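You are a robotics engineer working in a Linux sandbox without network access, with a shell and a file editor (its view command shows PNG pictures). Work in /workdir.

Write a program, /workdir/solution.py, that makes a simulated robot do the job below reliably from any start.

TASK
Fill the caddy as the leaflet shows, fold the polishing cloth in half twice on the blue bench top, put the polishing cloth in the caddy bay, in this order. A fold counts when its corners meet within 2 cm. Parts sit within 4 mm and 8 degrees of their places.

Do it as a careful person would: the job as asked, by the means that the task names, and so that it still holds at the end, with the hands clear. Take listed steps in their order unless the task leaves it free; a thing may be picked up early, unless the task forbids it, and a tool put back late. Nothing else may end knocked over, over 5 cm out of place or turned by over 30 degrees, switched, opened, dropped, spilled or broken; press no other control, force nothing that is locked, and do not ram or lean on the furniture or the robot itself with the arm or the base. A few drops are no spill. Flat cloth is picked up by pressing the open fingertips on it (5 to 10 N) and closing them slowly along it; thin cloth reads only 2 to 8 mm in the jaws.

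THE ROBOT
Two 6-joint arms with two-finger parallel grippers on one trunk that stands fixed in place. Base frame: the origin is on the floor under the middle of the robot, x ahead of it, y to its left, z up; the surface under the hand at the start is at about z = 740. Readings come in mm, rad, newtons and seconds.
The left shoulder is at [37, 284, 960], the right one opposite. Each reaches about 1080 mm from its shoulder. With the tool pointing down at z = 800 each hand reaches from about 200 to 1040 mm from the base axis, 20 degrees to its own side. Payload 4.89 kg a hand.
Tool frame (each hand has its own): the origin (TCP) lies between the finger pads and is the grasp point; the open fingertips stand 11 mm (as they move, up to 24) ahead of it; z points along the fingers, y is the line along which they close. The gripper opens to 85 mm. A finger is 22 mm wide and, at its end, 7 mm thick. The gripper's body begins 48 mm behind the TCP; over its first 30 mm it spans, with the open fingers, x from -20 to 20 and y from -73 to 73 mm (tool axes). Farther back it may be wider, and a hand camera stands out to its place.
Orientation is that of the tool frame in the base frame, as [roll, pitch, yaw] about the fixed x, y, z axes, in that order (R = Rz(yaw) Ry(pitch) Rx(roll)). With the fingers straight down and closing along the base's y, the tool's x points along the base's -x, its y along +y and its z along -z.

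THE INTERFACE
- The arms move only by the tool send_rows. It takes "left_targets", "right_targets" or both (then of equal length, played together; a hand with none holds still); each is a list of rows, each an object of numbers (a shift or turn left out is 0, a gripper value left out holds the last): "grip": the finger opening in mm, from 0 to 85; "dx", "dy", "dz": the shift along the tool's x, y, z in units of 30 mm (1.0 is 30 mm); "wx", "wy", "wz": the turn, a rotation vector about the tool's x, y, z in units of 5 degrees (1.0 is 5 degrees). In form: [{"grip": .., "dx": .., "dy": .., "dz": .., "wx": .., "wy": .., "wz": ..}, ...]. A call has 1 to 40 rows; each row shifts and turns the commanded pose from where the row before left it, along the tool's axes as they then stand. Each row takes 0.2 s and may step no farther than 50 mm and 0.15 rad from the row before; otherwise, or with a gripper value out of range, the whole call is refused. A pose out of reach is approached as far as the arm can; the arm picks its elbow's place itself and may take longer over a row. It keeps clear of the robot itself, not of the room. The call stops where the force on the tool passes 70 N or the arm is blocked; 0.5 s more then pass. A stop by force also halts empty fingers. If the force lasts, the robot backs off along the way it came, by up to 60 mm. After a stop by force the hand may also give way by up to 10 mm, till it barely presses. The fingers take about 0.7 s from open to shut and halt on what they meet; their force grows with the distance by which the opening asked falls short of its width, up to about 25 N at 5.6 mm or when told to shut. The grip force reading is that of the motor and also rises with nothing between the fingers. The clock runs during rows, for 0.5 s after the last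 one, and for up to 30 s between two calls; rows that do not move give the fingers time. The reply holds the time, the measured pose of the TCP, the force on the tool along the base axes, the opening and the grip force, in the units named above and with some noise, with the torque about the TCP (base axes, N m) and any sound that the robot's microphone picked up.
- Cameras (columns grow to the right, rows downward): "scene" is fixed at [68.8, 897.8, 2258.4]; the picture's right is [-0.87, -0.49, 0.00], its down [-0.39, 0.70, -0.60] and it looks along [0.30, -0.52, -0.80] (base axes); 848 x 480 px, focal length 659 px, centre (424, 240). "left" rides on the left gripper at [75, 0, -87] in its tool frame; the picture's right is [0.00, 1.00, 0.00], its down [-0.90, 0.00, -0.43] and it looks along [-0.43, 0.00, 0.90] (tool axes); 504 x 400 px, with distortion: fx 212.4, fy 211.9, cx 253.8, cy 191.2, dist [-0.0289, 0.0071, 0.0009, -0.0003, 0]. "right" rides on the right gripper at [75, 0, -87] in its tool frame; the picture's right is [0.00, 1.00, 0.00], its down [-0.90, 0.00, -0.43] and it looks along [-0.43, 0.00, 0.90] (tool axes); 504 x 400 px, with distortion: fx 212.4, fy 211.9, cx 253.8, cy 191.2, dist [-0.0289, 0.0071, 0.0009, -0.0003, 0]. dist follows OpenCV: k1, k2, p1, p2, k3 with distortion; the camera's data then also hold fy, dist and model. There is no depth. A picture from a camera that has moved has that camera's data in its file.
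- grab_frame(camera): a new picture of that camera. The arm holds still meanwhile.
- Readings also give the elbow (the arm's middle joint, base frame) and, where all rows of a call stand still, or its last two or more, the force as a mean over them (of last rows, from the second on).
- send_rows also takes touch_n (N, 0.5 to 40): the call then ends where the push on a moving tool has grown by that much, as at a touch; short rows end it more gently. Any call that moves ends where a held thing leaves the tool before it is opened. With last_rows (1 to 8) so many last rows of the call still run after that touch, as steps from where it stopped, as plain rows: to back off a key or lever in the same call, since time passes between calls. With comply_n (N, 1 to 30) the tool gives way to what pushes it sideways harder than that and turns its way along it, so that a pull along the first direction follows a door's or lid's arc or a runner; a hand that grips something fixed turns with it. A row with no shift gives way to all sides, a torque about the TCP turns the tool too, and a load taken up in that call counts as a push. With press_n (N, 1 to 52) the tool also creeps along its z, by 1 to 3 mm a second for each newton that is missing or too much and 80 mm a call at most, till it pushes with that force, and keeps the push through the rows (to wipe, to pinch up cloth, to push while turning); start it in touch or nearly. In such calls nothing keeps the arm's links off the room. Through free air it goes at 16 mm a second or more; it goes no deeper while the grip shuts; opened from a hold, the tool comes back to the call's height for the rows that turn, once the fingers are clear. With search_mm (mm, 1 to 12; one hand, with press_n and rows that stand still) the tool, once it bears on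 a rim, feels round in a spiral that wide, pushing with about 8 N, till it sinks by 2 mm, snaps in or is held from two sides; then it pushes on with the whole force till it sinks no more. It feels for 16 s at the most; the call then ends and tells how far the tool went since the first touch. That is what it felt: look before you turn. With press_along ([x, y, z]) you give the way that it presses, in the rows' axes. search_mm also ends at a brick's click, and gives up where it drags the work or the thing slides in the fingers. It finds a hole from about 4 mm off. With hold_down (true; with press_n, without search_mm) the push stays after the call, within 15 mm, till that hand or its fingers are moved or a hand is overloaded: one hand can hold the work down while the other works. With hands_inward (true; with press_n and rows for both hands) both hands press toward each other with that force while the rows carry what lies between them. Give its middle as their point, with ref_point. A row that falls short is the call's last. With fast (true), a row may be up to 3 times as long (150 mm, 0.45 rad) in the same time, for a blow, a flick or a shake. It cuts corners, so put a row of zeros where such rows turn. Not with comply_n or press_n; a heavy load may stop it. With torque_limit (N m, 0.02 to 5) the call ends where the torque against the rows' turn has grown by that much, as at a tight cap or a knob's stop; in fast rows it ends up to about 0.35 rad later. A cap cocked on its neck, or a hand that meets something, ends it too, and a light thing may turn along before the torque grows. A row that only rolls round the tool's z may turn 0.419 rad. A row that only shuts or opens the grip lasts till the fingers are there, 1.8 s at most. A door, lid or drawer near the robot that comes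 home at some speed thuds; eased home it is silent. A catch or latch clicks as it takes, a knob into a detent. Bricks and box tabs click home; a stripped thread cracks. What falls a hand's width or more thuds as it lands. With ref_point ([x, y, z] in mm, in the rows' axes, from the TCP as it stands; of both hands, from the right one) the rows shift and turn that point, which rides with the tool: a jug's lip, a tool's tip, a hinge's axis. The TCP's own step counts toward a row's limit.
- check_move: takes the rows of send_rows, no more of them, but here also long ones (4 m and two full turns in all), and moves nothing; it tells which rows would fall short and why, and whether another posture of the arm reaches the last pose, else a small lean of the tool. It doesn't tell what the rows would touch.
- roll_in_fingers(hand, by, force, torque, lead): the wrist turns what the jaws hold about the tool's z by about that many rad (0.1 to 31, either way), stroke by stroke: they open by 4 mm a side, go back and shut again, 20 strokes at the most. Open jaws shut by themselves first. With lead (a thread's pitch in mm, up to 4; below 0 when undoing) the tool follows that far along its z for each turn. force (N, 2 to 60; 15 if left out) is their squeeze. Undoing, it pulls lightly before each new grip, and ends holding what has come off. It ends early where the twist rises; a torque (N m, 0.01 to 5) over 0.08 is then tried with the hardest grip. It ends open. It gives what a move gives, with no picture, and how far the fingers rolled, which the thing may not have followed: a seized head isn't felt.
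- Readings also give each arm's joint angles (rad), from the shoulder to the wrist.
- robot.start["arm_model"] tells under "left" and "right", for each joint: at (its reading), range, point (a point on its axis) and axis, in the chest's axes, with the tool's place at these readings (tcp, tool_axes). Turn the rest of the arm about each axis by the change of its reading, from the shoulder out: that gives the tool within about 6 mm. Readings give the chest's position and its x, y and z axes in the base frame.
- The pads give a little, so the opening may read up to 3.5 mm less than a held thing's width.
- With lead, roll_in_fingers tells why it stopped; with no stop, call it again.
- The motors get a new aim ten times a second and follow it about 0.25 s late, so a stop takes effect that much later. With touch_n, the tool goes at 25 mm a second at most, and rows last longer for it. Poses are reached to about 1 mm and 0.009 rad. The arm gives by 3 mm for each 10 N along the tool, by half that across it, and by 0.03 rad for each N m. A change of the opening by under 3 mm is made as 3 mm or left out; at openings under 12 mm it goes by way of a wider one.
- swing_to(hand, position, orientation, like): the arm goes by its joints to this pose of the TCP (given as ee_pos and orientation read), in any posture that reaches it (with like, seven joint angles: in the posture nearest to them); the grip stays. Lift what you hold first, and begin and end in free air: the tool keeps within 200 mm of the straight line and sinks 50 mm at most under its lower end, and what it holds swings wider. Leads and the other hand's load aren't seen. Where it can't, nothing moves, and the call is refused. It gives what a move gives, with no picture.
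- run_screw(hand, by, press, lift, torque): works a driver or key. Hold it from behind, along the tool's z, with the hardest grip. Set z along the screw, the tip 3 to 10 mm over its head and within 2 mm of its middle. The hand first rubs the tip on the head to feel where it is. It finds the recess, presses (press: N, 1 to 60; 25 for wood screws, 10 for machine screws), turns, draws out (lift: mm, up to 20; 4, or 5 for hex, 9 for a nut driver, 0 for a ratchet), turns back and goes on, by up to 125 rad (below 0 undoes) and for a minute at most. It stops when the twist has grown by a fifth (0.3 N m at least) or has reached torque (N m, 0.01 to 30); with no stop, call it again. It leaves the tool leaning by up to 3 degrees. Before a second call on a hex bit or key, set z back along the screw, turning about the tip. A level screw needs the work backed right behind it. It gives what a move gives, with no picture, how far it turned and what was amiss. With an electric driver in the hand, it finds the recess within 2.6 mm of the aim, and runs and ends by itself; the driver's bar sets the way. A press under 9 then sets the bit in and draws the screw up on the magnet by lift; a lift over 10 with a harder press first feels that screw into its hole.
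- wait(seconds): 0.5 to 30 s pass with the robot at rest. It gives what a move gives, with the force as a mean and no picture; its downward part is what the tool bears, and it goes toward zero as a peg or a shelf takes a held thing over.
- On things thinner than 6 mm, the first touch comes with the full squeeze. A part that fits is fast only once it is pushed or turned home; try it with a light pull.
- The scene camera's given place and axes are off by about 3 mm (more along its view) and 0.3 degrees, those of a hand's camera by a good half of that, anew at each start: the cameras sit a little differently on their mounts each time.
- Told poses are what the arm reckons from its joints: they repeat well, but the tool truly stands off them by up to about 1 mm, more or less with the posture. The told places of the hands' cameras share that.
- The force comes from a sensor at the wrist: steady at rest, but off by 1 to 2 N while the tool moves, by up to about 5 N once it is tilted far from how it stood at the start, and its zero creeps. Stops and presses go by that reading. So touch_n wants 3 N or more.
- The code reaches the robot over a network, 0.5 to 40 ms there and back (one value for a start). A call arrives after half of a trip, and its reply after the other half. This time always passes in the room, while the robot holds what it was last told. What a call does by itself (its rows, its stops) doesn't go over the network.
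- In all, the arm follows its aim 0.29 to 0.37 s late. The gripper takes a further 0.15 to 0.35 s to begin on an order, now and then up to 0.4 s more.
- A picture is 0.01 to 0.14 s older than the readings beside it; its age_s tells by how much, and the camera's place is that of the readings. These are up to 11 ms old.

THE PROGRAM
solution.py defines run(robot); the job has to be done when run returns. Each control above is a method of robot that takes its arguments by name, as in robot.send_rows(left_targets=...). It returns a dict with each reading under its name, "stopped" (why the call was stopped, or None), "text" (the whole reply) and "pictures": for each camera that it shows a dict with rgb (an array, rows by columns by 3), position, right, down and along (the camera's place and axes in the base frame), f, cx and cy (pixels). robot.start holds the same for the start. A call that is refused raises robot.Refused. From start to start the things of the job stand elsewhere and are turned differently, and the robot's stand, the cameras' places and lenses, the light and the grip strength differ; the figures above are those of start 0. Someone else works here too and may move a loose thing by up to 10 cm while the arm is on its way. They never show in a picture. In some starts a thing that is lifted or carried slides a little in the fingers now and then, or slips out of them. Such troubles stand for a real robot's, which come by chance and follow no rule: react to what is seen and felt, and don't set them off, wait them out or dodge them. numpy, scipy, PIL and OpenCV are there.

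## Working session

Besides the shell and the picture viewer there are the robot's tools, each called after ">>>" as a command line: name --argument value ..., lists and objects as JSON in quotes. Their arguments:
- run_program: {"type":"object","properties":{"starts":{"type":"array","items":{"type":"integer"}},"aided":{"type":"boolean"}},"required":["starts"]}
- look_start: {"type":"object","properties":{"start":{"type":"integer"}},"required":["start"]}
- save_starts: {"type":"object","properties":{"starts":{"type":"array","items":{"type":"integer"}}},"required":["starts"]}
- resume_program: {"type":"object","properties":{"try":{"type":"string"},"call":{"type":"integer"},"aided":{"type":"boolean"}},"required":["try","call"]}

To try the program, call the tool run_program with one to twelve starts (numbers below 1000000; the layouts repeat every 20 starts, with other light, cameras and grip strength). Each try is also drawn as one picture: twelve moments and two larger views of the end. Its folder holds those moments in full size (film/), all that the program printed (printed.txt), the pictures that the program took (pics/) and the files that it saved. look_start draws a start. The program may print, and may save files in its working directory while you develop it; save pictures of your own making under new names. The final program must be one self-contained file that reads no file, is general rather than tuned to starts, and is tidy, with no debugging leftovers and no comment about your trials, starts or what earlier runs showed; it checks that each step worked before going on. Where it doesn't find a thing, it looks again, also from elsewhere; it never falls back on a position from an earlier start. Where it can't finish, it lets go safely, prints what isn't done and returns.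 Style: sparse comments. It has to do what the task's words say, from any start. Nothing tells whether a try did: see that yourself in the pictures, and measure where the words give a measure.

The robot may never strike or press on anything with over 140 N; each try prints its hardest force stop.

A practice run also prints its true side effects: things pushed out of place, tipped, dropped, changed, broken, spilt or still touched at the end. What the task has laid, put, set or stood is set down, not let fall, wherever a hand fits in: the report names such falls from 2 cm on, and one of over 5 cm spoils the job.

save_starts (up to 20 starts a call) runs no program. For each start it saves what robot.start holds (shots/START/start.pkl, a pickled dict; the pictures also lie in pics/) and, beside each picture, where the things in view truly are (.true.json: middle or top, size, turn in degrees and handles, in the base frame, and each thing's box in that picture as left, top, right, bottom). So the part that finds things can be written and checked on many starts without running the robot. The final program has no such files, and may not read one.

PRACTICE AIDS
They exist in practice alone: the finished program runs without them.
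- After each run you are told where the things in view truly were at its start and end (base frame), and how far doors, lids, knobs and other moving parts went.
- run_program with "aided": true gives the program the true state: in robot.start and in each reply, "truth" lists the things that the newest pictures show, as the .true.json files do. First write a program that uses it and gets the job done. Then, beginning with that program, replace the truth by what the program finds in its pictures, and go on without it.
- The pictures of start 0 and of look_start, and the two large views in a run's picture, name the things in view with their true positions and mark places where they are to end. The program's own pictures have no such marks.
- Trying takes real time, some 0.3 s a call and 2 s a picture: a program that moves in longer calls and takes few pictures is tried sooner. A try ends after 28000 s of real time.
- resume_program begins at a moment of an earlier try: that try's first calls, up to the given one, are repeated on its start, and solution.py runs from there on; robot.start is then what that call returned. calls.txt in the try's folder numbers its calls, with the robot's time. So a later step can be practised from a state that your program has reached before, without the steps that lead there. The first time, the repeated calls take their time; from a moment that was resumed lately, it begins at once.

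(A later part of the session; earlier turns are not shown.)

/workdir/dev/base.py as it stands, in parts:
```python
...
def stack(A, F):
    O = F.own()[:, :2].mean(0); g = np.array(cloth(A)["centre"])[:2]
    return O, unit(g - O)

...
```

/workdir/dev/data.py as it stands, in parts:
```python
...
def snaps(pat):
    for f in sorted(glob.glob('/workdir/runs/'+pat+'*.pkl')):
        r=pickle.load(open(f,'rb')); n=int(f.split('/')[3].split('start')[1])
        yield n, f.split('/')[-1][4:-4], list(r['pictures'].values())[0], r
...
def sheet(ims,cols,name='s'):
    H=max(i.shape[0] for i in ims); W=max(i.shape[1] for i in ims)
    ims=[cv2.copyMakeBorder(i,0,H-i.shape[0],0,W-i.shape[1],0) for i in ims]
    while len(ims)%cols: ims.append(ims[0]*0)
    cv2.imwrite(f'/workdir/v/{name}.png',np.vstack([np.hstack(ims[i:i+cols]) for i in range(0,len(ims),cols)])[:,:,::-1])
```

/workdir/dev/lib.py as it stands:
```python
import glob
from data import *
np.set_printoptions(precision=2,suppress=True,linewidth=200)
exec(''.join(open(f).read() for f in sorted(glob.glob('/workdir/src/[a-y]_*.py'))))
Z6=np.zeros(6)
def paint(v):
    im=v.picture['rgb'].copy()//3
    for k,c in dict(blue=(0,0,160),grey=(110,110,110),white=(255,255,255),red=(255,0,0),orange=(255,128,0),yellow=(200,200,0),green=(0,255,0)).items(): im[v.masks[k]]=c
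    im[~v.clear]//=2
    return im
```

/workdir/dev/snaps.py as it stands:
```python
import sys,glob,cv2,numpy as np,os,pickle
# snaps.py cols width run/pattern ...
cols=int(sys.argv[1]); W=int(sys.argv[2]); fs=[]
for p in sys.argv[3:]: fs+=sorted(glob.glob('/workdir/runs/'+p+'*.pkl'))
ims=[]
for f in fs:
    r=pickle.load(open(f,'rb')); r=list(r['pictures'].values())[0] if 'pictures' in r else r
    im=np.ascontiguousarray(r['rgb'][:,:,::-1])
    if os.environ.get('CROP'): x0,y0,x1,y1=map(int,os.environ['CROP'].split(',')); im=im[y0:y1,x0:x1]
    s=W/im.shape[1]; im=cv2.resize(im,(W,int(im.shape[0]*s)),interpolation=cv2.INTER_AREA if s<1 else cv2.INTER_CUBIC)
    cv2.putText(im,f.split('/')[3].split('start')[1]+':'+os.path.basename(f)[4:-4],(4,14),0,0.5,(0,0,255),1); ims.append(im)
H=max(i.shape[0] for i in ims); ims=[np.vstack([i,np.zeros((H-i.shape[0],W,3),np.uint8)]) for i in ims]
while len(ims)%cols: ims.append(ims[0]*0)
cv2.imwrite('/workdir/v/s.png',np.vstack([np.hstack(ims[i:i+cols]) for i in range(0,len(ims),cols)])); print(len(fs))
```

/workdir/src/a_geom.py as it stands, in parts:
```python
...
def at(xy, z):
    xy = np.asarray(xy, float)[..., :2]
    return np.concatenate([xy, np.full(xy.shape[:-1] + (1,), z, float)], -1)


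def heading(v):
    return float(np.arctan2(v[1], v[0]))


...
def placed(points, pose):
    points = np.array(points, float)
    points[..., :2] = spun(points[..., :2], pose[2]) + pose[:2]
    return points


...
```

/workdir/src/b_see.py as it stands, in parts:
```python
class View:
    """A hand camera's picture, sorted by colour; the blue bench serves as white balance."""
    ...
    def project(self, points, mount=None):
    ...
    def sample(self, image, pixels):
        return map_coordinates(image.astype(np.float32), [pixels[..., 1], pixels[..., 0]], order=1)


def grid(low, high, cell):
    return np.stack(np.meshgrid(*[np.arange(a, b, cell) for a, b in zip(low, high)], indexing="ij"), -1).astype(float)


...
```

>>> run_program --starts '[20,27,32,24,22,39]' --aided true

```text
start 20: the program ran to its end; ended at 224 s after 109 calls; force stops 0; side effects: none; picture: runs/028_start20/film.png
truly, at the start (base frame, mm): grey caddy middle [621.0, -315.0, 755.0], turned -143.0 degrees; polish bottle middle [828.0, -213.0, 789.0], turned -179.0 degrees; felt dauber middle [581.0, 395.0, 772.0], turned 178.0 degrees; felt dauber middle [684.0, 240.0, 772.0], turned -124.0 degrees; hole gauge middle [882.0, -277.0, 771.0], turned 75.0 degrees; polishing cloth middle [644.0, 53.0, 741.0], its own corners [[527.0, 245.0, 741.0], [455.0, -65.0, 741.0], [761.0, -134.0, 741.0], [834.0, 170.0, 742.0]], 99% lying open; blue bench top top [770.0, 0.0, 740.0], turned 90.0 degrees; caddy bay top [601.0, -289.0, 744.0], turned 37.0 degrees
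truly, at the end (base frame, mm): grey caddy middle [621.0, -315.0, 755.0], turned -143.0 degrees; polish bottle middle [744.0, -348.0, 793.0], turned -138.0 degrees; felt dauber middle [698.0, -382.0, 776.0], turned -154.0 degrees; felt dauber middle [656.0, -416.0, 776.0], turned -86.0 degrees; hole gauge middle [615.0, -445.0, 775.0], turned -7.0 degrees; polishing cloth middle [644.0, 53.0, 741.0], its own corners [[527.0, 245.0, 741.0], [455.0, -65.0, 741.0], [761.0, -134.0, 741.0], [834.0, 170.0, 742.0]], 99% lying open; blue bench top top [770.0, 0.0, 740.0], turned 90.0 degrees; caddy bay top [601.0, -289.0, 744.0], turned 37.0 degrees
[17] pre [ 828.5 -211.5] [ 828.8 -211.3] 0.74 true [ 1.4  0.6 89.7] tilt 0 o68.3 F[0.1, 0.3, 0.8]
[19] held  true [ 1.9 -0.  16.2] tilt 0 o39.6 F[-0.2, 0.3, 0.6]
  ! call 20 stopped in row 5 (right hand): the held thing left the tool; the commanded pose is now the measured one []
FAILED polish bottle stopped in row 5 (right hand): the held thing left the tool; the commanded pose is now the measured one
[33] pre [ 835.8 -214.9] [ 836.  -214.4] 0.70 true [ 1.2 -1.5 89.3] tilt 0 o68.0 F[0.3, 0.3, 0.5]
[35] held  true [ 0.4 -0.  16. ] tilt 0 o40.0 F[0.4, 0.2, 0.4]
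[37] caddy [ 0.2 -0.1 -0. ] 0.86 true [ 0.3 -0.4 15.7] tilt 0 o40.0 F[0.6, 1.1, -0.6]
[40] touch [ 0.3 -0.4 -0.1] true [ 0.4  0.4 15.9] tilt 0 o40.0 F[0.0, 0.6, 0.8] T[-0.08, 0.0, 0.0]
[48] pre [578.7 395.2] [580.6 395.4] 1.00 true [-1.6 -0.2 72.8] tilt 0 o58.5 F[-0.1, 0.4, 0.8]
[50] held  true [-2.8  0.5 22.3] tilt 0 o29.9 F[0.6, -0.2, 0.1]
[51] relay  true [-2.8 -0.1 26. ] tilt 0 o29.6 F[-0.5, -1.1, -0.6]
[52] relay down  true [-3.6 -0.1 26. ] tilt 0 o29.6 F[0.4, -0.7, 0.3]
[59] pre [ 483.  -143.5] [ 483.7 -143.4] 1.00 true [ 0.8 -1.8 71.9] tilt 0 o58.5 F[0.2, 0.0, 0.5]
[61] held  true [-0.4  0.5 23.3] tilt 0 o29.6 F[0.0, 0.0, 0.8]
[63] caddy [-0.   0.3  0. ] 0.84 true [-0.4  0.5 23.7] tilt 0 o29.6 F[-0.1, 0.1, 0.1]
[66] touch [-0.2  0.4  1.8] true [-0.1 -0.2 25.1] tilt 0 o29.2 F[0.4, 0.2, 1.1] T[-0.03, 0.03, 0.0]
[74] pre [681.4 240.1] [683.7 239.7] 0.86 true [-2.4 -0.1 73.3] tilt 0 o58.5 F[0.5, 0.1, 0.5]
[76] held  true [-1.5  0.1 22.5] tilt 0 o29.2 F[-0.1, 0.2, 1.0]
[77] relay  true [-2.5 -0.2 22.2] tilt 0 o29.2 F[1.0, -0.2, -0.8]
[78] relay down  true [-2.2  0.2 22.4] tilt 0 o29.2 F[0.1, -0.1, 0.6]
[85] pre [ 483.5 -143.9] [ 484.3 -143.5] 1.00 true [ 0.8 -0.4 72.3] tilt 0 o58.5 F[0.0, -0.2, 0.2]
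[87] held  true [ 1.  -0.1 23. ] tilt 0 o29.2 F[0.5, 0.1, 0.7]
[89] caddy [ 0.1  0.  -0. ] 0.87 true [ 0.6  0.5 23.2] tilt 1 o29.2 F[-0.3, 0.3, 0.3]
[92] touch [ 0.4 -0.3  0.9] true [ 0.4  0.4 23.9] tilt 0 o29.2 F[0.1, -0.1, 1.1] T[0.02, -0.01, 0.0]
[99] pre [ 882.6 -275.7] [ 883.3 -276.1] 0.91 true [-1.  -0.9 72. ] tilt 0 o48.5 F[0.0, -0.1, 0.6]
[101] held  true [-0.9  0.2 22. ] tilt 0 o20.1 F[0.4, 0.2, 0.5]
[103] caddy [-0.6  0.6 -0. ] 0.95 true [-0.4 -0.6 22.9] tilt 1 o20.1 F[0.4, 0.3, -0.2]
[106] touch [ 0.2 -0.4  0. ] true [-0.6 -0.3 22. ] tilt 0 o20.1 F[0.6, 0.5, 1.3] T[-0.07, 0.05, 0.0]

start 27: the program ran to its end; ended at 187 s after 93 calls; force stops 0; side effects: none; picture: runs/028_start27/film.png
truly, at the start (base frame, mm): grey caddy middle [599.0, -231.0, 755.0], turned -62.0 degrees; polish bottle middle [901.0, -98.0, 789.0], turned 137.0 degrees; felt dauber middle [763.0, 364.0, 772.0], turned -79.0 degrees; felt dauber middle [840.0, 361.0, 772.0], turned -126.0 degrees; hole gauge middle [797.0, -82.0, 771.0], turned -82.0 degrees; polishing cloth middle [644.0, 174.0, 741.0], its own corners [[528.0, 367.0, 741.0], [454.0, 58.0, 741.0], [759.0, -14.0, 741.0], [835.0, 290.0, 742.0]], 99% lying open; blue bench top top [770.0, 100.0, 740.0], turned 90.0 degrees; caddy bay top [570.0, -247.0, 744.0], turned 118.0 degrees
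truly, at the end (base frame, mm): grey caddy middle [599.0, -232.0, 755.0], turned -62.0 degrees; polish bottle middle [652.0, -116.0, 793.0], turned 150.0 degrees; felt dauber middle [679.0, -169.0, 776.0], turned -141.0 degrees; felt dauber middle [704.0, -216.0, 776.0], turned 172.0 degrees; hole gauge middle [726.0, -260.0, 775.0], turned -84.0 degrees; polishing cloth middle [644.0, 174.0, 741.0], its own corners [[528.0, 367.0, 741.0], [454.0, 58.0, 741.0], [759.0, -14.0, 741.0], [835.0, 290.0, 742.0]], 99% lying open; blue bench top top [770.0, 100.0, 740.0], turned 90.0 degrees; caddy bay top [570.0, -247.0, 744.0], turned 118.0 degrees
[17] pre [899.6 -98.2] [899.7 -97.2] 0.74 true [-0.6 -0.6 90. ] tilt 0 o68.0 F[0.3, -0.3, -0.3]
[19] held  true [-0.3 -0.3 16.7] tilt 0 o39.1 F[0.1, 0.0, 0.4]
[21] caddy [ 0.1 -0.6 -0. ] 0.77 true [ 0.3 -0.2 16.9] tilt 0 o39.1 F[-0.1, -0.5, -1.2]
[24] touch [0.2 0.6 0.2] true [-0.4 -0.4 16.9] tilt 0 o39.1 F[-0.1, 0.0, 0.6] T[-0.04, 0.0, 0.0]
[32] pre [761.1 362.7] [762.3 362.5] 1.00 true [-1.9  1.  72.4] tilt 0 o58.5 F[0.2, 0.1, -0.1]
[34] held  true [-1.3 -0.2 23.5] tilt 0 o29.3 F[0.2, -0.4, 0.1]
[35] relay  true [-0.5  0.1 22.9] tilt 0 o29.3 F[-0.2, -0.9, -0.5]
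[36] relay down  true [-0.4 -0.7 23.3] tilt 0 o29.3 F[0.3, -0.8, 0.6]
[43] pre [479.6 -30.4] [480.7 -30.4] 1.00 true [-1.1 -0.6 72.4] tilt 0 o58.5 F[0.6, 0.0, 0.5]
[45] held  true [-1.5  0.  22.9] tilt 0 o29.6 F[0.3, 0.2, 0.7]
[47] caddy [0.1 0.2 0. ] 1.00 true [-1.8  0.  23.2] tilt 0 o29.6 F[0.2, -0.3, -0.6]
[50] touch [ 0.1  0.  -0.2] true [-1.2  0.8 22.7] tilt 0 o29.6 F[0.8, -0.1, 1.4] T[0.03, 0.05, 0.01]
[58] pre [838.2 359.7] [840.  359.1] 0.86 true [-1.8  0.8 72.5] tilt 0 o58.5 F[0.1, -0.4, -0.8]
[60] held  true [-1.5 -0.5 23.1] tilt 0 o29.6 F[0.3, -0.4, 0.2]
[61] relay  true [-1.7 -0.4 22.8] tilt 1 o29.6 F[-0.3, 0.2, -0.3]
[62] relay down  true [-1.4 -0.3 22.8] tilt 0 o29.6 F[-0.1, -0.5, 0.9]
[69] pre [480.5 -29.7] [481.3 -29.5] 1.00 true [-1.9  0.1 72. ] tilt 0 o58.1 F[-0.3, -0.1, 0.7]
[71] held  true [-1.2 -0.2 24. ] tilt 0 o29.6 F[0.0, 0.8, 0.5]
[73] caddy [-0.1  0.2  0. ] 1.00 true [-1.4  0.1 24.1] tilt 0 o29.6 F[0.1, 0.6, 0.6]
[76] touch [ 0.7 -0.1 -0.2] true [-1.   0.6 23.8] tilt 0 o29.6 F[0.2, 0.2, 1.4] T[-0.02, 0.03, -0.01]
[83] pre [795.2 -81.9] [795.7 -82.7] 1.00 true [-1.4  1.1 71.8] tilt 0 o48.3 F[0.5, 0.5, 0.1]
[85] held  true [-1.2  0.  22. ] tilt 0 o20.1 F[0.6, 0.0, 0.4]
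[87] caddy [ 0.3 -0.  -0. ] 1.00 true [-1.3  0.3 22.8] tilt 0 o20.1 F[0.9, -0.3, -0.2]
[90] touch [-0.1 -0.3  0.1] true [-1.3  0.1 22.1] tilt 0 o20.1 F[0.4, 0.6, 1.4] T[-0.09, 0.06, 0.0]

start 32: the program ran to its end; ended at 228 s after 110 calls; force stops 0; side effects: none; picture: runs/028_start32/film.png
truly, at the start (base frame, mm): grey caddy middle [505.0, -254.0, 755.0], turned -19.0 degrees; polish bottle middle [760.0, -222.0, 789.0], turned 37.0 degrees; felt dauber middle [748.0, 405.0, 772.0], turned 113.0 degrees; felt dauber middle [432.0, 440.0, 772.0], turned 121.0 degrees; hole gauge middle [693.0, -194.0, 771.0], turned 157.0 degrees; polishing cloth middle [508.0, 136.0, 741.0], its own corners [[351.0, 297.0, 741.0], [351.0, -21.0, 741.0], [665.0, -19.0, 741.0], [666.0, 293.0, 742.0]], 97% lying open; blue bench top top [620.0, 50.0, 740.0], turned 90.0 degrees; caddy bay top [494.0, -285.0, 744.0], turned 161.0 degrees; leaflet middle [859.0, 50.0, 873.0], turned -90.0 degrees
truly, at the end (base frame, mm): grey caddy middle [504.0, -254.0, 755.0], turned -20.0 degrees; polish bottle middle [465.0, -133.0, 793.0], turned 81.0 degrees; felt dauber middle [520.0, -152.0, 776.0], turned 93.0 degrees; felt dauber middle [571.0, -170.0, 776.0], turned 103.0 degrees; hole gauge middle [616.0, -187.0, 775.0], turned 152.0 degrees; polishing cloth middle [508.0, 136.0, 741.0], its own corners [[351.0, 297.0, 741.0], [351.0, -21.0, 741.0], [665.0, -19.0, 741.0], [666.0, 293.0, 742.0]], 97% lying open; blue bench top top [620.0, 50.0, 740.0], turned 90.0 degrees; caddy bay top [493.0, -284.0, 744.0], turned 160.0 degrees; leaflet middle [859.0, 50.0, 873.0], turned -90.0 degrees
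ded pose is now the measured one []
FAILED polish bottle stopped in row 5 (right hand): the held thing left the tool; the commanded pose is now the measured one
[33] pre [ 757.7 -221.9] [ 757.5 -222. ] 0.89 true [ 0.1  1.6 88.8] tilt 0 o68.4 F[0.0, -0.1, 0.5]
[35] held  true [-0.5 -0.3 16.5] tilt 0 o39.5 F[-0.2, 0.1, 0.4]
[37] caddy [-0.   0.2 -0. ] 0.87 true [-0.7 -0.1 20.7] tilt 0 o39.3 F[0.6, 0.1, -1.0]
[40] touch [ 0.4 -0.4  3.9] true [-0.  -0.5 20.4] tilt 0 o39.3 F[-0.2, -0.2, 1.0] T[0.08, -0.06, 0.02]
[48] pre [747.9 403.3] [748.8 403.4] 0.83 true [-0.   1.  71.9] tilt 0 o58.5 F[1.4, 0.0, 0.7]
[50] held  true [-0.6 -0.  23.1] tilt 0 o29.9 F[1.0, -0.2, 0.9]
[51] relay  true [-1.4 -0.  22.8] tilt 0 o29.9 F[1.1, 0.0, -0.2]
[52] relay down  true [-0.9 -0.2 23.1] tilt 0 o29.9 F[1.3, -0.9, 1.1]
[59] pre [335.1 -88.8] [336.  -88.8] 1.00 true [-0.8  0.7 72.2] tilt 0 o58.5 F[0.0, 0.1, 0.6]
[61] held  true [-0.9 -0.2 23.2] tilt 0 o29.9 F[0.2, -0.2, 0.9]
[63] caddy [-0.3  0.4 -0. ] 1.00 true [-1.7  0.  23.2] tilt 0 o29.9 F[-0.7, -0.2, -0.8]
[66] touch [ 0.5 -0.   0.2] true [-0.7  0.4 23.4] tilt 0 o29.9 F[0.1, 0.0, 0.6] T[0.04, 0.01, 0.0]
[74] pre [431.2 438.9] [431.2 438.5] 1.00 true [-1.4  1.3 72.9] tilt 0 o58.5 F[0.8, 0.3, 0.1]
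[76] held  true [-1.   0.2 22.9] tilt 0 o29.6 F[1.0, 0.2, 1.2]
[77] relay  true [-0.9  0.7 23. ] tilt 0 o29.6 F[0.8, -0.3, 0.7]
[78] relay down  true [-1.1  0.1 23.1] tilt 0 o29.6 F[1.2, -0.8, 1.3]
[85] pre [335.5 -89. ] [336.  -89.3] 1.00 true [-0.6 -0.6 71.5] tilt 0 o58.5 F[-0.4, 0.1, 0.5]
[87] held  true [-2.4  0.2 22.6] tilt 0 o29.6 F[-0.3, -0.2, 0.6]
[89] caddy [ 0.1 -0.3  0. ] 1.00 true [-1.8  0.6 29.1] tilt 0 o29.1 F[-0.3, 0.3, -0.1]
[92] touch [ 0.3 -0.2  7. ] true [-2.3  0.  29.6] tilt 0 o29.1 F[0.0, 0.1, 0.9] T[-0.01, -0.01, 0.0]
[93] search [1.2 0.7 7. ] None time: 200.9
left_ee_pos: [381.7, 559.8, 986.9]
left_orientation: [-3.14, 0.0, -3.14]
left_force: [1.5, 0.5, -0.3]
left_mean force: [1.41, 0.39, -0.09]
left_wrist_torque: [-0.06, 0.21, 0.01]
left_opening: 46.3
left_grip_force: 0.2
left_joint angles: [ true [-1.3 -0.  29.6] tilt 0 o29.1 F[-3.0, 1.7, 8.5] T[0.0, 0.06, 0.0]
[100] pre [ 691.9 -193.4] [ 692.6 -193.7] 0.83 true [-1.4 -0.1 72.4] tilt 0 o48.4 F[-0.4, 0.1, 0.7]
[102] held  true [-1.  -0.4 22.4] tilt 0 o19.5 F[-0.4, 0.3, 0.4]
[104] caddy [-1.5  0.8 -0. ] 1.00 true [-1.4  0.5 22.7] tilt 1 o19.5 F[0.0, 0.1, -0.5]
[107] touch [ 0.5 -0.3 -0.1] true [-1.6  0.4 22.3] tilt 0 o19.5 F[-0.3, 0.3, 1.1] T[-0.01, -0.06, 0.01]

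start 24: the program ran to its end; ended at 205 s after 95 calls; force stops 0; side effects: none; picture: runs/028_start24/film.png
truly, at the start (base frame, mm): grey caddy middle [506.0, -253.0, 755.0], turned -87.0 degrees; polish bottle middle [737.0, -53.0, 789.0], turned -177.0 degrees; felt dauber middle [551.0, 349.0, 772.0], turned 117.0 degrees; felt dauber middle [709.0, 519.0, 772.0], turned -135.0 degrees; hole gauge middle [646.0, -95.0, 771.0], turned -159.0 degrees; polishing cloth middle [606.0, 152.0, 741.0], its own corners [[489.0, 344.0, 741.0], [417.0, 34.0, 741.0], [723.0, -34.0, 741.0], [793.0, 269.0, 750.0]], 99% lying open; blue bench top top [670.0, 100.0, 740.0], turned 90.0 degrees; caddy bay top [474.0, -255.0, 744.0], turned 93.0 degrees; leaflet middle [886.0, 207.0, 873.0], turned -91.0 degrees
truly, at the end (base frame, mm): grey caddy middle [507.0, -249.0, 755.0], turned -87.0 degrees; polish bottle middle [604.0, -165.0, 793.0], turned -159.0 degrees; felt dauber middle [607.0, -223.0, 776.0], turned 30.0 degrees; felt dauber middle [610.0, -276.0, 776.0], turned 140.0 degrees; hole gauge middle [612.0, -325.0, 775.0], turned -156.0 degrees; polishing cloth middle [606.0, 152.0, 741.0], its own corners [[489.0, 344.0, 741.0], [417.0, 34.0, 741.0], [723.0, -34.0, 741.0], [793.0, 269.0, 750.0]], 99% lying open; blue bench top top [670.0, 100.0, 740.0], turned 90.0 degrees; caddy bay top [474.0, -250.0, 744.0], turned 93.0 degrees
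eld  true [-0.2  0.3 23.1] tilt 0 o29.9 F[0.3, 0.1, 0.3]
[35] relay  true [-1.1  0.1 23.4] tilt 0 o29.9 F[-0.1, 0.1, -0.4]
[36] relay down  true [-1.3  1.  23.1] tilt 0 o29.9 F[0.4, -0.3, 0.5]
[43] pre [386.3 -33.1] [387.6 -33.1] 0.93 true [-0.2 -1.4 72.1] tilt 0 o58.3 F[-0.1, 0.1, 1.1]
[45] held  true [ 0.7 -0.2 22.5] tilt 0 o29.9 F[0.0, 0.0, 0.9]
[47] caddy [ 0.3  0.  -0. ] 0.99 true [ 1.1 -0.4 22.5] tilt 0 o29.9 F[0.0, -0.3, 0.3]
[50] touch [ 0.2 -0.  24.2] true [ 1.3  0.4 22.7] tilt 0 o29.9 F[0.0, -1.4, 1.4] T[0.02, 0.02, 0.02]
[51] search [ 0.2  1.  -0.4] None time: 116.7
left_ee_pos: [381.2, 559.5, 987.0]
left_orientation: [3.136, 0.002, 3.139]
left_force: [0.5, -0.6, -0.7]
left_mean force: [0.37, -0.56, -0.69]
left_wrist_torque: [0.07, 0.08, -0.01]
left_opening: 46.4
left_grip_force: 0.1
left_joint angle true [ 1.2  0.3 22.1] tilt 0 o29.9 F[-1.7, -0.7, 8.9] T[0.06, 0.14, 0.0]
[59] pre [708.2 517.6] [709.7 517.7] 1.00 true [-0.1  1.  71.4] tilt 0 o58.3 F[-0.4, -0.4, -0.1]
[61] held  true [-0.4  0.  24.1] tilt 0 o29.9 F[0.2, -0.3, -0.1]
[62] relay  true [-1.6  0.6 23.7] tilt 0 o29.9 F[-0.4, 0.0, -0.5]
[63] relay down  true [-0.8  0.  23.8] tilt 0 o29.9 F[0.2, 0.0, 0.3]
[70] pre [388.1 -33. ] [388.8 -33.3] 1.00 true [ 1.2 -0.6 71.6] tilt 0 o58.3 F[-0.4, 0.0, 1.3]
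[72] held  true [ 1.   0.5 23.1] tilt 0 o29.9 F[0.5, 0.0, 1.5]
[74] caddy [ 0.2  3.2 -0. ] 1.00 true [ 0.8 -0.6 22.9] tilt 0 o29.9 F[-0.1, 0.4, 0.5]
[77] touch [ 0.4 -0.7 24.3] true [ 0.8  0.3 23.4] tilt 0 o29.9 F[0.1, -0.7, 1.3] T[-0.04, 0.05, 0.02]
  ! call 78 stopped in row 10 (right hand): it sank and bears again, or is held from two sides; the commanded pose is now the measur []
[78] search [ 0.7  0.2 -0.1] stopped in row 10 (right hand): it sank and bears again, or is held from two sides; the commanded pose is now the measured one time: 177.9
left_ee_pos: [380.1, 559.4, 986.7]
left_orientation: [3.14, 0.003, -3.138]
left_force: [0.0, 0.2, -0.6]
left_mean force: [-0.16, 0.18, -0.57]
left_wrist_torque: [-0.03, 0.0, 0.01]
left_opening: 46.4
left_grip_force: 0.0
left_joint angles: true [ 1.2 -0.1 23. ] tilt 0 o29.9 F[-0.5, 0.1, 1.5] T[-0.06, -0.03, 0.02]
[85] pre [646.3 -94.1] [646.2 -95.5] 0.98 true [-1.2 -0.1 72.5] tilt 0 o48.2 F[0.3, 0.0, 1.2]
[87] held  true [-0.9  0.3 21.4] tilt 0 o20.2 F[0.1, -0.1, 1.1]
[89] caddy [0.5 0.9 0. ] 0.99 true [-1.2  0.1 21.5] tilt 0 o20.2 F[0.1, 0.2, 0.5]
[92] touch [-0.5  0.9  0.1] true [-1.  -0.3 21.5] tilt 0 o20.2 F[-0.3, -0.3, 1.8] T[0.07, -0.05, 0.02]

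start 22: the program ran to its end; ended at 244 s after 111 calls; force stops 0; side effects: none; picture: runs/028_start22/film.png
truly, at the start (base frame, mm): grey caddy middle [754.0, -399.0, 755.0], turned 88.0 degrees; polish bottle middle [827.0, -137.0, 789.0], turned 21.0 degrees; felt dauber middle [794.0, 312.0, 772.0], turned 8.0 degrees; felt dauber middle [867.0, 311.0, 772.0], turned 19.0 degrees; hole gauge middle [715.0, -220.0, 771.0], turned -30.0 degrees; polishing cloth middle [750.0, 79.0, 741.0], its own corners [[620.0, 263.0, 741.0], [569.0, -51.0, 741.0], [879.0, -99.0, 741.0], [931.0, 209.0, 742.0]], 99% lying open; blue bench top top [820.0, 50.0, 740.0], turned 90.0 degrees; caddy bay top [786.0, -400.0, 744.0], turned -92.0 degrees
truly, at the end (base frame, mm): grey caddy middle [756.0, -401.0, 755.0], turned 88.0 degrees; polish bottle middle [653.0, -475.0, 793.0], turned 54.0 degrees; felt dauber middle [556.0, -146.0, 755.0], turned 39.0 degrees; felt dauber middle [657.0, -362.0, 776.0], turned 105.0 degrees; hole gauge middle [660.0, -313.0, 775.0], turned -34.0 degrees; polishing cloth middle [750.0, 79.0, 741.0], its own corners [[620.0, 263.0, 741.0], [569.0, -51.0, 741.0], [879.0, -99.0, 741.0], [931.0, 209.0, 742.0]], 99% lying open; blue bench top top [820.0, 50.0, 740.0], turned 90.0 degrees; caddy bay top [788.0, -402.0, 744.0], turned -92.0 degrees
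 0.6] T[0.03, 0.0, 0.01]
[25] search [ 0.3  0.4 10.4] None time: 66.8
left_ee_pos: [380.1, 560.3, 984.5]
left_orientation: [3.141, 0.0, -3.141]
left_force: [0.1, 0.2, -0.5]
left_mean force: [0.29, 0.24, -0.74]
left_wrist_torque: [-0.02, 0.01, 0.0]
left_opening: 85.3
left_grip_force: 0.0
left_joint angles: [- true [ 0.6  0.3 27.4] tilt 0 o39.1 F[-3.6, -1.2, 8.2] T[0.01, 0.03, -0.07]
[33] pre [793.7 311.2] [794.3 311. ] 1.00 true [-0.4  0.8 71.7] tilt 0 o58.3 F[0.1, -0.4, -0.2]
[35] held  true [-0.8 -0.2 23.3] tilt 0 o29.6 F[0.6, -0.2, 0.2]
[36] relay  true [-1.2 -0.  23.5] tilt 0 o29.6 F[0.0, 0.1, -0.4]
[37] relay down  true [-1.4  0.5 23.3] tilt 0 o29.6 F[0.2, 0.0, 0.0]
[44] pre [ 532.1 -115.4] [ 533.5 -114.9] 0.83 true [ 1.9  1.1 72.1] tilt 0 o58.3 F[-0.2, -0.1, 0.4]
[46] held  true [ 0.6  0.4 23.5] tilt 0 o29.6 F[0.1, 0.3, 0.7]
  ! call 47 stopped in row 5 (right hand): the held thing left the tool; the commanded pose is now the measured one []
FAILED green dauber stopped in row 5 (right hand): the held thing left the tool; the commanded pose is now the measured one
FAILED green dauber the green dauber isn't where it was seen
[75] pre [866.5 310.7] [866.6 310.7] 0.88 true [-0.5 -0.9 71.8] tilt 0 o58.0 F[0.3, 0.2, 0.2]
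[77] held  true [ 0.   0.5 23.1] tilt 0 o29.9 F[0.1, 0.0, 0.1]
[78] relay  true [ 0.5  0.4 23.2] tilt 0 o29.9 F[0.8, 0.0, -1.2]
[79] relay down  true [ 0.1  0.1 23.1] tilt 0 o29.9 F[0.7, 0.4, -0.1]
[86] pre [532.3 166. ] [532.9 166.4] 1.00 true [ 1.4 -0.4 72.8] tilt 0 o58.3 F[0.2, -0.2, 0.4]
[88] held  true [ 1.7  0.3 22. ] tilt 0 o29.9 F[0.2, -0.1, 0.8]
[90] caddy [-0.1  0.7  0. ] 0.90 true [ 1.5  0.3 22.8] tilt 0 o29.9 F[0.2, -0.1, 0.1]
[93] touch [-0.4  0.6 24.2] true [ 1.4  0.1 22.2] tilt 0 o29.9 F[0.1, 0.5, -0.1] T[-0.01, 0.0, -0.01]
[94] search [-0.6  0.8  0.2] None time: 216.9
left_ee_pos: [380.4, 560.1, 985.4]
left_orientation: [-3.14, 0.004, -3.141]
left_force: [0.2, -0.3, -0.5]
left_mean force: [0.28, -0.21, -0.67]
left_wrist_torque: [0.06, 0.04, 0.02]
left_opening: 46.4
left_grip_force: 0.0
left_joint angle true [ 1.8 -0.1 22.2] tilt 0 o29.9 F[-0.5, -2.1, 7.8] T[-0.07, 0.02, 0.02]
[101] pre [ 716.5 -220.5] [ 715.9 -220. ] 0.76 true [-1.2  1.1 72.2] tilt 0 o48.4 F[0.1, -0.3, 0.2]
[103] held  true [ 0.4  0.  22.3] tilt 0 o19.7 F[0.5, 0.0, 0.5]
[105] caddy [ 0.9 -0.9  0. ] 1.00 true [ 0.3  0.7 22.7] tilt 0 o19.7 F[0.7, 0.0, -0.4]
[108] touch [-0.1  0.1  0. ] true [ 1.2  0.3 22.3] tilt 0 o19.7 F[-0.3, 0.2, 1.0] T[-0.03, -0.03, 0.01]

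start 39: the program ran to its end; ended at 207 s after 94 calls; force stops 0; side effects: none; picture: runs/028_start39/film.png
truly, at the start (base frame, mm): grey caddy middle [564.0, -167.0, 755.0], turned -99.0 degrees; polish bottle middle [844.0, -149.0, 789.0], turned -124.0 degrees; felt dauber middle [785.0, 316.0, 772.0], turned -121.0 degrees; felt dauber middle [568.0, 418.0, 772.0], turned 7.0 degrees; hole gauge middle [760.0, -97.0, 771.0], turned -125.0 degrees; polishing cloth middle [566.0, 143.0, 741.0], its own corners [[446.0, 333.0, 741.0], [379.0, 22.0, 741.0], [686.0, -42.0, 741.0], [754.0, 263.0, 742.0]], 99% lying open; blue bench top top [720.0, 100.0, 740.0], turned 90.0 degrees; caddy bay top [532.0, -162.0, 744.0], turned 81.0 degrees; leaflet middle [953.0, 109.0, 873.0], turned -91.0 degrees
truly, at the end (base frame, mm): grey caddy middle [564.0, -168.0, 755.0], turned -99.0 degrees; polish bottle middle [677.0, -106.0, 793.0], turned -133.0 degrees; felt dauber middle [668.0, -163.0, 776.0], turned -41.0 degrees; felt dauber middle [659.0, -217.0, 776.0], turned 89.0 degrees; hole gauge middle [652.0, -266.0, 775.0], turned -44.0 degrees; polishing cloth middle [566.0, 143.0, 741.0], its own corners [[446.0, 333.0, 741.0], [379.0, 22.0, 741.0], [686.0, -42.0, 741.0], [754.0, 263.0, 742.0]], 99% lying open; blue bench top top [720.0, 100.0, 740.0], turned 90.0 degrees; caddy bay top [532.0, -163.0, 744.0], turned 81.0 degrees
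[17] pre [ 845.2 -149.9] [ 845.7 -149.6] 0.75 true [-0.7  1.3 89.5] tilt 0 o68.0 F[0.4, -0.4, 0.1]
[19] held  true [-0.7  0.7 15.5] tilt 0 o39.1 F[1.0, -0.7, 0.3]
[21] caddy [ 0.2 -0.2 -0. ] 0.90 true [ 0.2  0.4 15.6] tilt 1 o39.1 F[0.7, -0.8, -0.8]
[24] touch [ 0.2 -0.   0.2] true [-0.2 -0.2 15.7] tilt 0 o39.1 F[0.6, -1.0, -0.4] T[0.13, 0.03, 0.0]
[32] pre [784.6 315.5] [785.5 315.6] 1.00 true [-0.7  0.3 72.5] tilt 0 o58.5 F[-0.1, 0.7, 1.2]
[34] held  true [-0.3  1.  23.1] tilt 0 o29.6 F[0.2, 0.8, 0.8]
[35] relay  true [-0.2  1.2 23.1] tilt 0 o29.6 F[-0.6, 0.0, -0.2]
[36] relay down  true [-0.3  0.7 23.1] tilt 0 o29.6 F[0.4, 1.0, 0.9]
[43] pre [772.5   5.3] [772.8   4.7] 0.84 true [ 1.   2.3 71.8] tilt 0 o58.5 F[0.2, -1.0, 0.2]
[45] held  true [ 2.6 -0.6 22.9] tilt 0 o29.6 F[0.6, 0.2, 0.3]
[47] caddy [0.1 0.1 0. ] 0.91 true [ 2.  -0.2 23. ] tilt 1 o29.6 F[-0.3, 0.4, -0.1]
[50] touch [-0.3  0.7 24.3] true [ 2.5 -0.2 23.2] tilt 0 o29.6 F[0.0, 0.5, -0.7] T[0.01, 0.03, 0.01]
[51] search [-0.   1.6  0.1] None time: 120.1
left_ee_pos: [378.4, 558.5, 984.9]
left_orientation: [3.14, -0.004, -3.136]
left_force: [-0.6, 0.2, -0.2]
left_mean force: [-0.41, 0.32, -0.3]
left_wrist_torque: [-0.02, -0.09, -0.01]
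left_opening: 46.4
left_grip_force: 0.0
left_joint ang true [ 2.3  0.  23. ] tilt 0 o29.6 F[-0.9, 2.2, 7.5] T[0.1, -0.01, -0.01]
[59] pre [567.7 418.5] [567.6 418.7] 1.00 true [-0.2 -0.2 71.8] tilt 0 o58.1 F[-0.2, 0.7, 0.8]
[61] held  true [ 0.1  0.5 22.5] tilt 0 o29.6 F[-0.1, 0.2, 0.9]
[62] relay  true [-0.2  0.7 22.8] tilt 0 o29.6 F[0.4, -0.1, -0.2]
[63] relay down  true [ 0.3  1.1 22.6] tilt 0 o29.6 F[-0.7, 0.4, 1.0]
[70] pre [770.6   4. ] [771.1   4. ] 1.00 true [ 1.3  1.8 72.7] tilt 0 o58.1 F[-0.5, -0.6, 0.2]
[72] held  true [ 1.  -0.4 23. ] tilt 0 o29.6 F[0.0, -0.5, -0.4]
[74] caddy [ 0.3 -0.7  0. ] 0.91 true [ 0.5  0.5 23. ] tilt 0 o29.6 F[0.9, -0.5, -0.6]
[77] touch [-0.1  1.1  0. ] true [ 0.4  1.  23. ] tilt 0 o29.6 F[-0.1, -0.1, 0.6] T[0.03, -0.03, 0.01]
[84] pre [762.2 -98.2] [762.  -98.3] 0.72 true [ 2.7  1.1 72. ] tilt 0 o48.3 F[0.4, -0.4, 0.3]
[86] held  true [ 2.1  0.2 22. ] tilt 1 o19.8 F[0.6, 0.4, 0.0]
[88] caddy [-0.1 -0.2 -0. ] 0.91 true [ 1.1  0.5 22.7] tilt 0 o19.8 F[0.7, -0.1, -0.7]
[91] touch [0.1 0.5 0.1] true [ 0.9  0.7 22.1] tilt 0 o19.8 F[-0.1, -0.2, 1.2] T[0.09, -0.01, 0.02]
```

```bash
cd /workdir; ls runs/028_start22/*.pkl | tr '\n' ' ' | sed 's/runs.028_start22.//g'; python3 dev/snaps.py 4 504 '028_start22/snap049' '028_start22/snap059' '028_start22/snap023' '028_start22/snap028' '028_start22/snap090' '028_start22/snap092' '028_start22/snap097' '028_start22/snap111'
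```

```text
snap002_left.pkl snap003_right.pkl snap005_left.pkl snap006_right.pkl snap009_right.pkl snap011_right.pkl snap013_right.pkl snap015_right.pkl snap017_right.pkl snap021_right.pkl snap023_right.pkl snap028_right.pkl snap031_left.pkl snap033_left.pkl snap042_right.pkl snap044_right.pkl snap048_left.pkl snap049_right.pkl snap051_left.pkl snap052_right.pkl snap054_left.pkl snap055_right.pkl snap058_right.pkl snap060_right.pkl snap062_right.pkl snap063_left.pkl snap064_right.pkl snap066_left.pkl snap067_right.pkl snap069_left.pkl snap070_right.pkl snap073_left.pkl snap075_left.pkl snap084_right.pkl snap086_right.pkl snap090_right.pkl snap092_right.pkl snap097_right.pkl snap099_right.pkl snap101_right.pkl snap105_right.pkl snap107_right.pkl snap111_right.pkl 7
```

View /workdir/v/s.png

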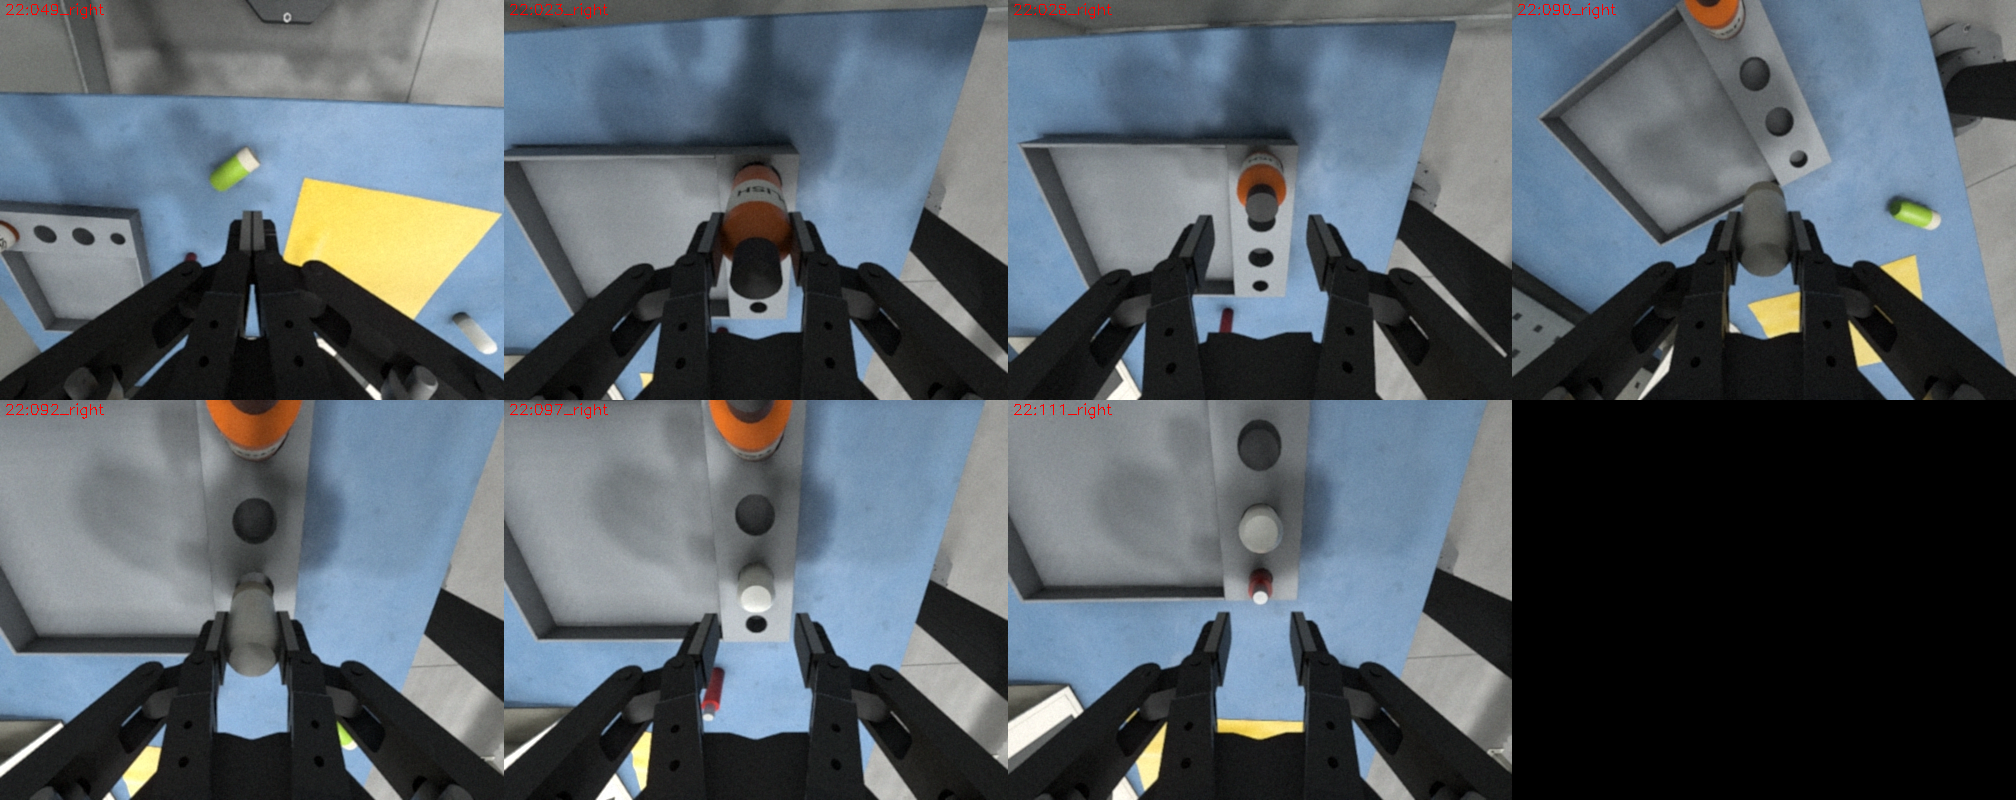

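```bash
cd /workdir/dev && cat > t9.py <<'E'
from lib import *
ims=[]
for k in ('049','058','060'):
    n,tag,p,r=next(snaps(f'028_start22/snap{k}'))
    v=View(p,85,Z6); c=np.array([556,-146.])
    g=grid(c-60,c+60,1); m=v.sample(~v.masks['blue']&~v.masks['yellow'],v.project(at(g,755)))>.5
    m=cv2.morphologyEx(np.uint8(m),cv2.MORPH_OPEN,np.ones((7,7)))>0
    P=g[m]; c=P.mean(0); e=np.linalg.svd(P-c,full_matrices=False)[2][0]
    g=placed(grid((-45,-30),(45,30),.2),[*c,heading(e)]); px=v.project(at(g,755))
    im=np.stack([v.sample(p['rgb'][...,i],px) for i in range(3)],-1); ims.append(np.uint8(im.transpose(1,0,2)))
    if k=='060':
        for i in range(50,410,15): x=im[i,130:170].mean(0); print(i*.2-45,x.round(),round(float(np.log(x[2]/x[0])),2),'w',round(.2*(v.sample(v.blueness,px[i])<.15).sum(),1))
        print(np.log(im[5,5,2]/im[5,5,0]))
sheet(ims,3)
E
python3 t9.py
```

```text
-35.0 [145. 162. 180.] 0.22 w 0.0
-32.0 [238. 233. 217.] -0.09 w 26.2
-29.0 [239. 233. 214.] -0.11 w 30.4
-26.0 [241. 235. 215.] -0.11 w 31.0
-23.0 [240. 234. 215.] -0.11 w 31.2
-20.0 [237. 232. 213.] -0.11 w 31.2
-17.0 [221. 234. 179.] -0.21 w 31.2
-14.0 [202. 235. 133.] -0.42 w 31.8
-11.0 [198. 232. 127.] -0.45 w 32.0
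-8.0 [198. 232. 124.] -0.47 w 31.8
-5.0 [193. 229. 119.] -0.48 w 32.0
-2.0 [191. 228. 116.] -0.5 w 32.0
1.0 [190. 227. 111.] -0.53 w 32.2
4.0 [185. 223. 103.] -0.58 w 32.0
7.0 [183. 222.  99.] -0.61 w 32.0
10.0 [178. 217.  93.] -0.65 w 31.8
13.0 [178. 218.  92.] -0.67 w 32.0
16.0 [174. 215.  85.] -0.72 w 32.0
19.0 [172. 212.  81.] -0.75 w 32.2
22.0 [171. 212.  79.] -0.77 w 32.0
25.0 [171. 211.  78.] -0.79 w 31.6
28.0 [167. 207.  73.] -0.82 w 30.4
31.0 [157. 196.  66.] -0.86 w 27.2
34.0 [122. 150.  96.] -0.23 w 21.8
0.3766328
```

View /workdir/v/s.png

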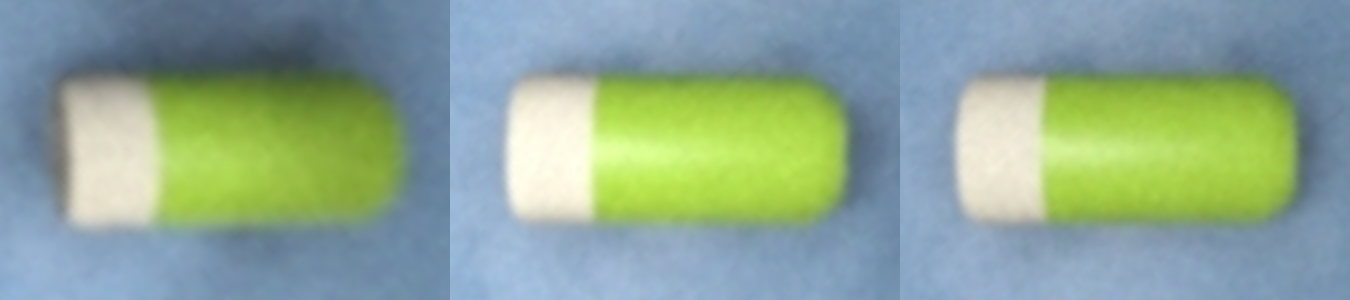

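```bash
cd /workdir && ls runs | grep -v "^02[78]" | wc -l; grep -B1 -A1 "left the tool" runs/0[01]*/printed.txt runs/02[0-6]*/printed.txt | cut -c1-170 | sed 's/printed.txt//; s/the held thing left.*//' | head -70
```

```text
113
runs/002_start6/-chest axes: [[1.0, 0.0, 0.0002], [0.0, 1.0, 0.0001], [-0.0002, -0.0001, 1.0]] 23.586703777313232
runs/002_start6/:   stopped: stopped in row 3 (right hand): 
runs/002_start6/-[19.3] lifted | l [463.1, 217.2, 800.3] F[-1.9, 0.1, -0.5] o2.8 g4.3 | r [396.4, -34.2, 799.9] F[-0.4, 0.2, -0.5] o0.3 g0.1
--
runs/012_start17/-14 2 [[0.8, -2.9], [-0.6, -3.0], [-0.8, -4.4]] [4.4, 6.1] dv [-33,35,-33,36] du [2,7,1,4]
runs/012_start17/:   stopped: stopped in row 2 (left hand): 
runs/012_start17/-     undone dv [-8,3,-9,2] du [-5,0,-6,-1] top 15.0
runs/012_start17/-7 2 [[-1.6, -4.2], [-2.5, -2.4], [-1.7, -2.1]] [4.4, 6.5] dv [-45,32,-32,33] du [-12,-2,-3,-2]
runs/012_start17/:   stopped: stopped in row 2 (right hand): 
runs/012_start17/-     undone dv [-8,1,-3,3] du [-7,3,-4,3] top 19.0
runs/012_start17/-14 0 [[-3.7, -2.7]] [4.1, 6.8] dv [-34,38,-32,37] du [-6,3,-6,2]
runs/012_start17/:   stopped: stopped in row 2 (right hand): 
runs/012_start17/-     undone dv [1,-1,2,-1] du [-4,2,-3,1] top 15.0
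--
runs/012_start6/-14 2 [[-1.1, -5.3], [-1.9, -2.0], [-1.0, -3.2]] [4.9, 7.3] dv [-40,31,-34,33] du [-6,-3,-3,-3]
runs/012_start6/:   stopped: stopped in row 2 (left hand): 
runs/012_start6/-     undone dv [-2,-2,3,-1] du [1,-1,3,-2] top 12.0
--
runs/012_start6/-14 0 [[-0.2, 1.2]] [4.9, 3.5] dv [-35,37,-36,37] du [-3,-3,-4,-3]
runs/012_start6/:   stopped: stopped in row 2 (right hand): 
runs/012_start6/-     undone dv [0,3,-2,3] du [-2,-6,-3,-6] top 25.0
--
runs/012_start6/-chest axes: [[1.0, 0.0, 0.0], [0.0, 1.0, 0.0], [0.0, 0.0, 1.0]]
runs/012_start6/:stopped in row 2 (right hand): 
--
runs/012_start8/-14 0 [[-3.8, 0.3]] [4.3, 3.5] dv [-32,29,-32,29] du [0,7,0,6]
runs/012_start8/:   stopped: stopped in row 2 (left hand): 
runs/012_start8/-     undone dv [3,-2,3,-2] du [1,3,1,3] top 9.0
--
runs/012_start8/-14 2 [[-3.6, -2.1], [-1.0, -1.0], [-2.5, 0.2]] [5.9, 8.4] dv [-30,33,-31,33] du [0,-1,0,-1]
runs/012_start8/:   stopped: stopped in row 2 (right hand): 
runs/012_start8/-     undone dv [2,-1,1,-1] du [2,-2,1,-2] top 8.0
--
runs/012_start8/-chest axes: [[1.0, 0.0, -0.0001], [0.0, 1.0, 0.0], [0.0001, 0.0, 1.0]]
runs/012_start8/:stopped in row 2 (right hand): 
--
runs/012_start9/-14 0 [[-3.8, -4.4]] [4.8, 12.0] dv [-33,41,-34,40] du [-1,-4,-2,-7]
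runs/012_start9/:   stopped: stopped in row 2 (right hand): 
runs/012_start9/-     undone dv [1,4,0,4] du [2,-3,1,-6] top 11.0
--
runs/012_start9/-14 2 [[-2.3, -0.9], [0.3, -0.2], [-0.1, 0.3]] [88.1, 4.1] dv [-29,26,-29,24] du [3,8,2,8]
runs/012_start9/:   stopped: stopped in row 2 (left hand): 
runs/012_start9/-     undone dv [-33,29,-32,28] du [-21,-18,-20,-19] top 32.0
--
runs/016_start8/-7.3 hang a [5,2,-5,-2] b [2,-3,4,-4] z [24,39,59,58] S 36 top 165
runs/016_start8/:   stopped: stopped in row 3 (right hand): 
runs/016_start8/-0.26 carried a [-10,-5,5,10] b [8,-2,-1,-6] z [5,6,11,8] S 25 top 30
--
runs/018_start15/-C [4.4, 4.0] along [31,34,-34,-36] across [2,2,-5,-2]
runs/018_start15/:   stopped: stopped in row 2 (right hand): 
runs/018_start15/-C [4.4, 4.4] along [32,39,-29,-28] across [1,-5,-1,1]
--
runs/023_start17/-hem ['[0,-6,-14]', '[4,0,-18]']
runs/023_start17/:depth [30,30] [2.4, 0.7]    stopped: stopped in row 18 (right hand): 
runs/023_start17/-[2.4, 0.0] far moved [-27,-2] [-26,-1] 0.28
--
runs/024_start16/:S 1 -1 [7.3, 2.3]    stopped: stopped in row 4 (left hand): 
runs/024_start16/-   stopped: stopped in row 27 (left hand): the force on the tool passed its limit at 70 N (the readings are from after the
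--
runs/025_start13/-off [0,10]
runs/025_start13/:   stopped: stopped in row 4 (left hand): 
runs/025_start13/-(4s [67.2, 56.8])[64.4, 65.7] along [8,9,-6,-7] across [-3,-3,-3,-2]
runs/025_start13/:   stopped: stopped in row 3 (right hand): 
runs/025_start13/-[64.0, 65.7] hang a [1,-1,2,-1] b [-151,-152,153,150] z [1,3,1,3] S 306 top 26
```

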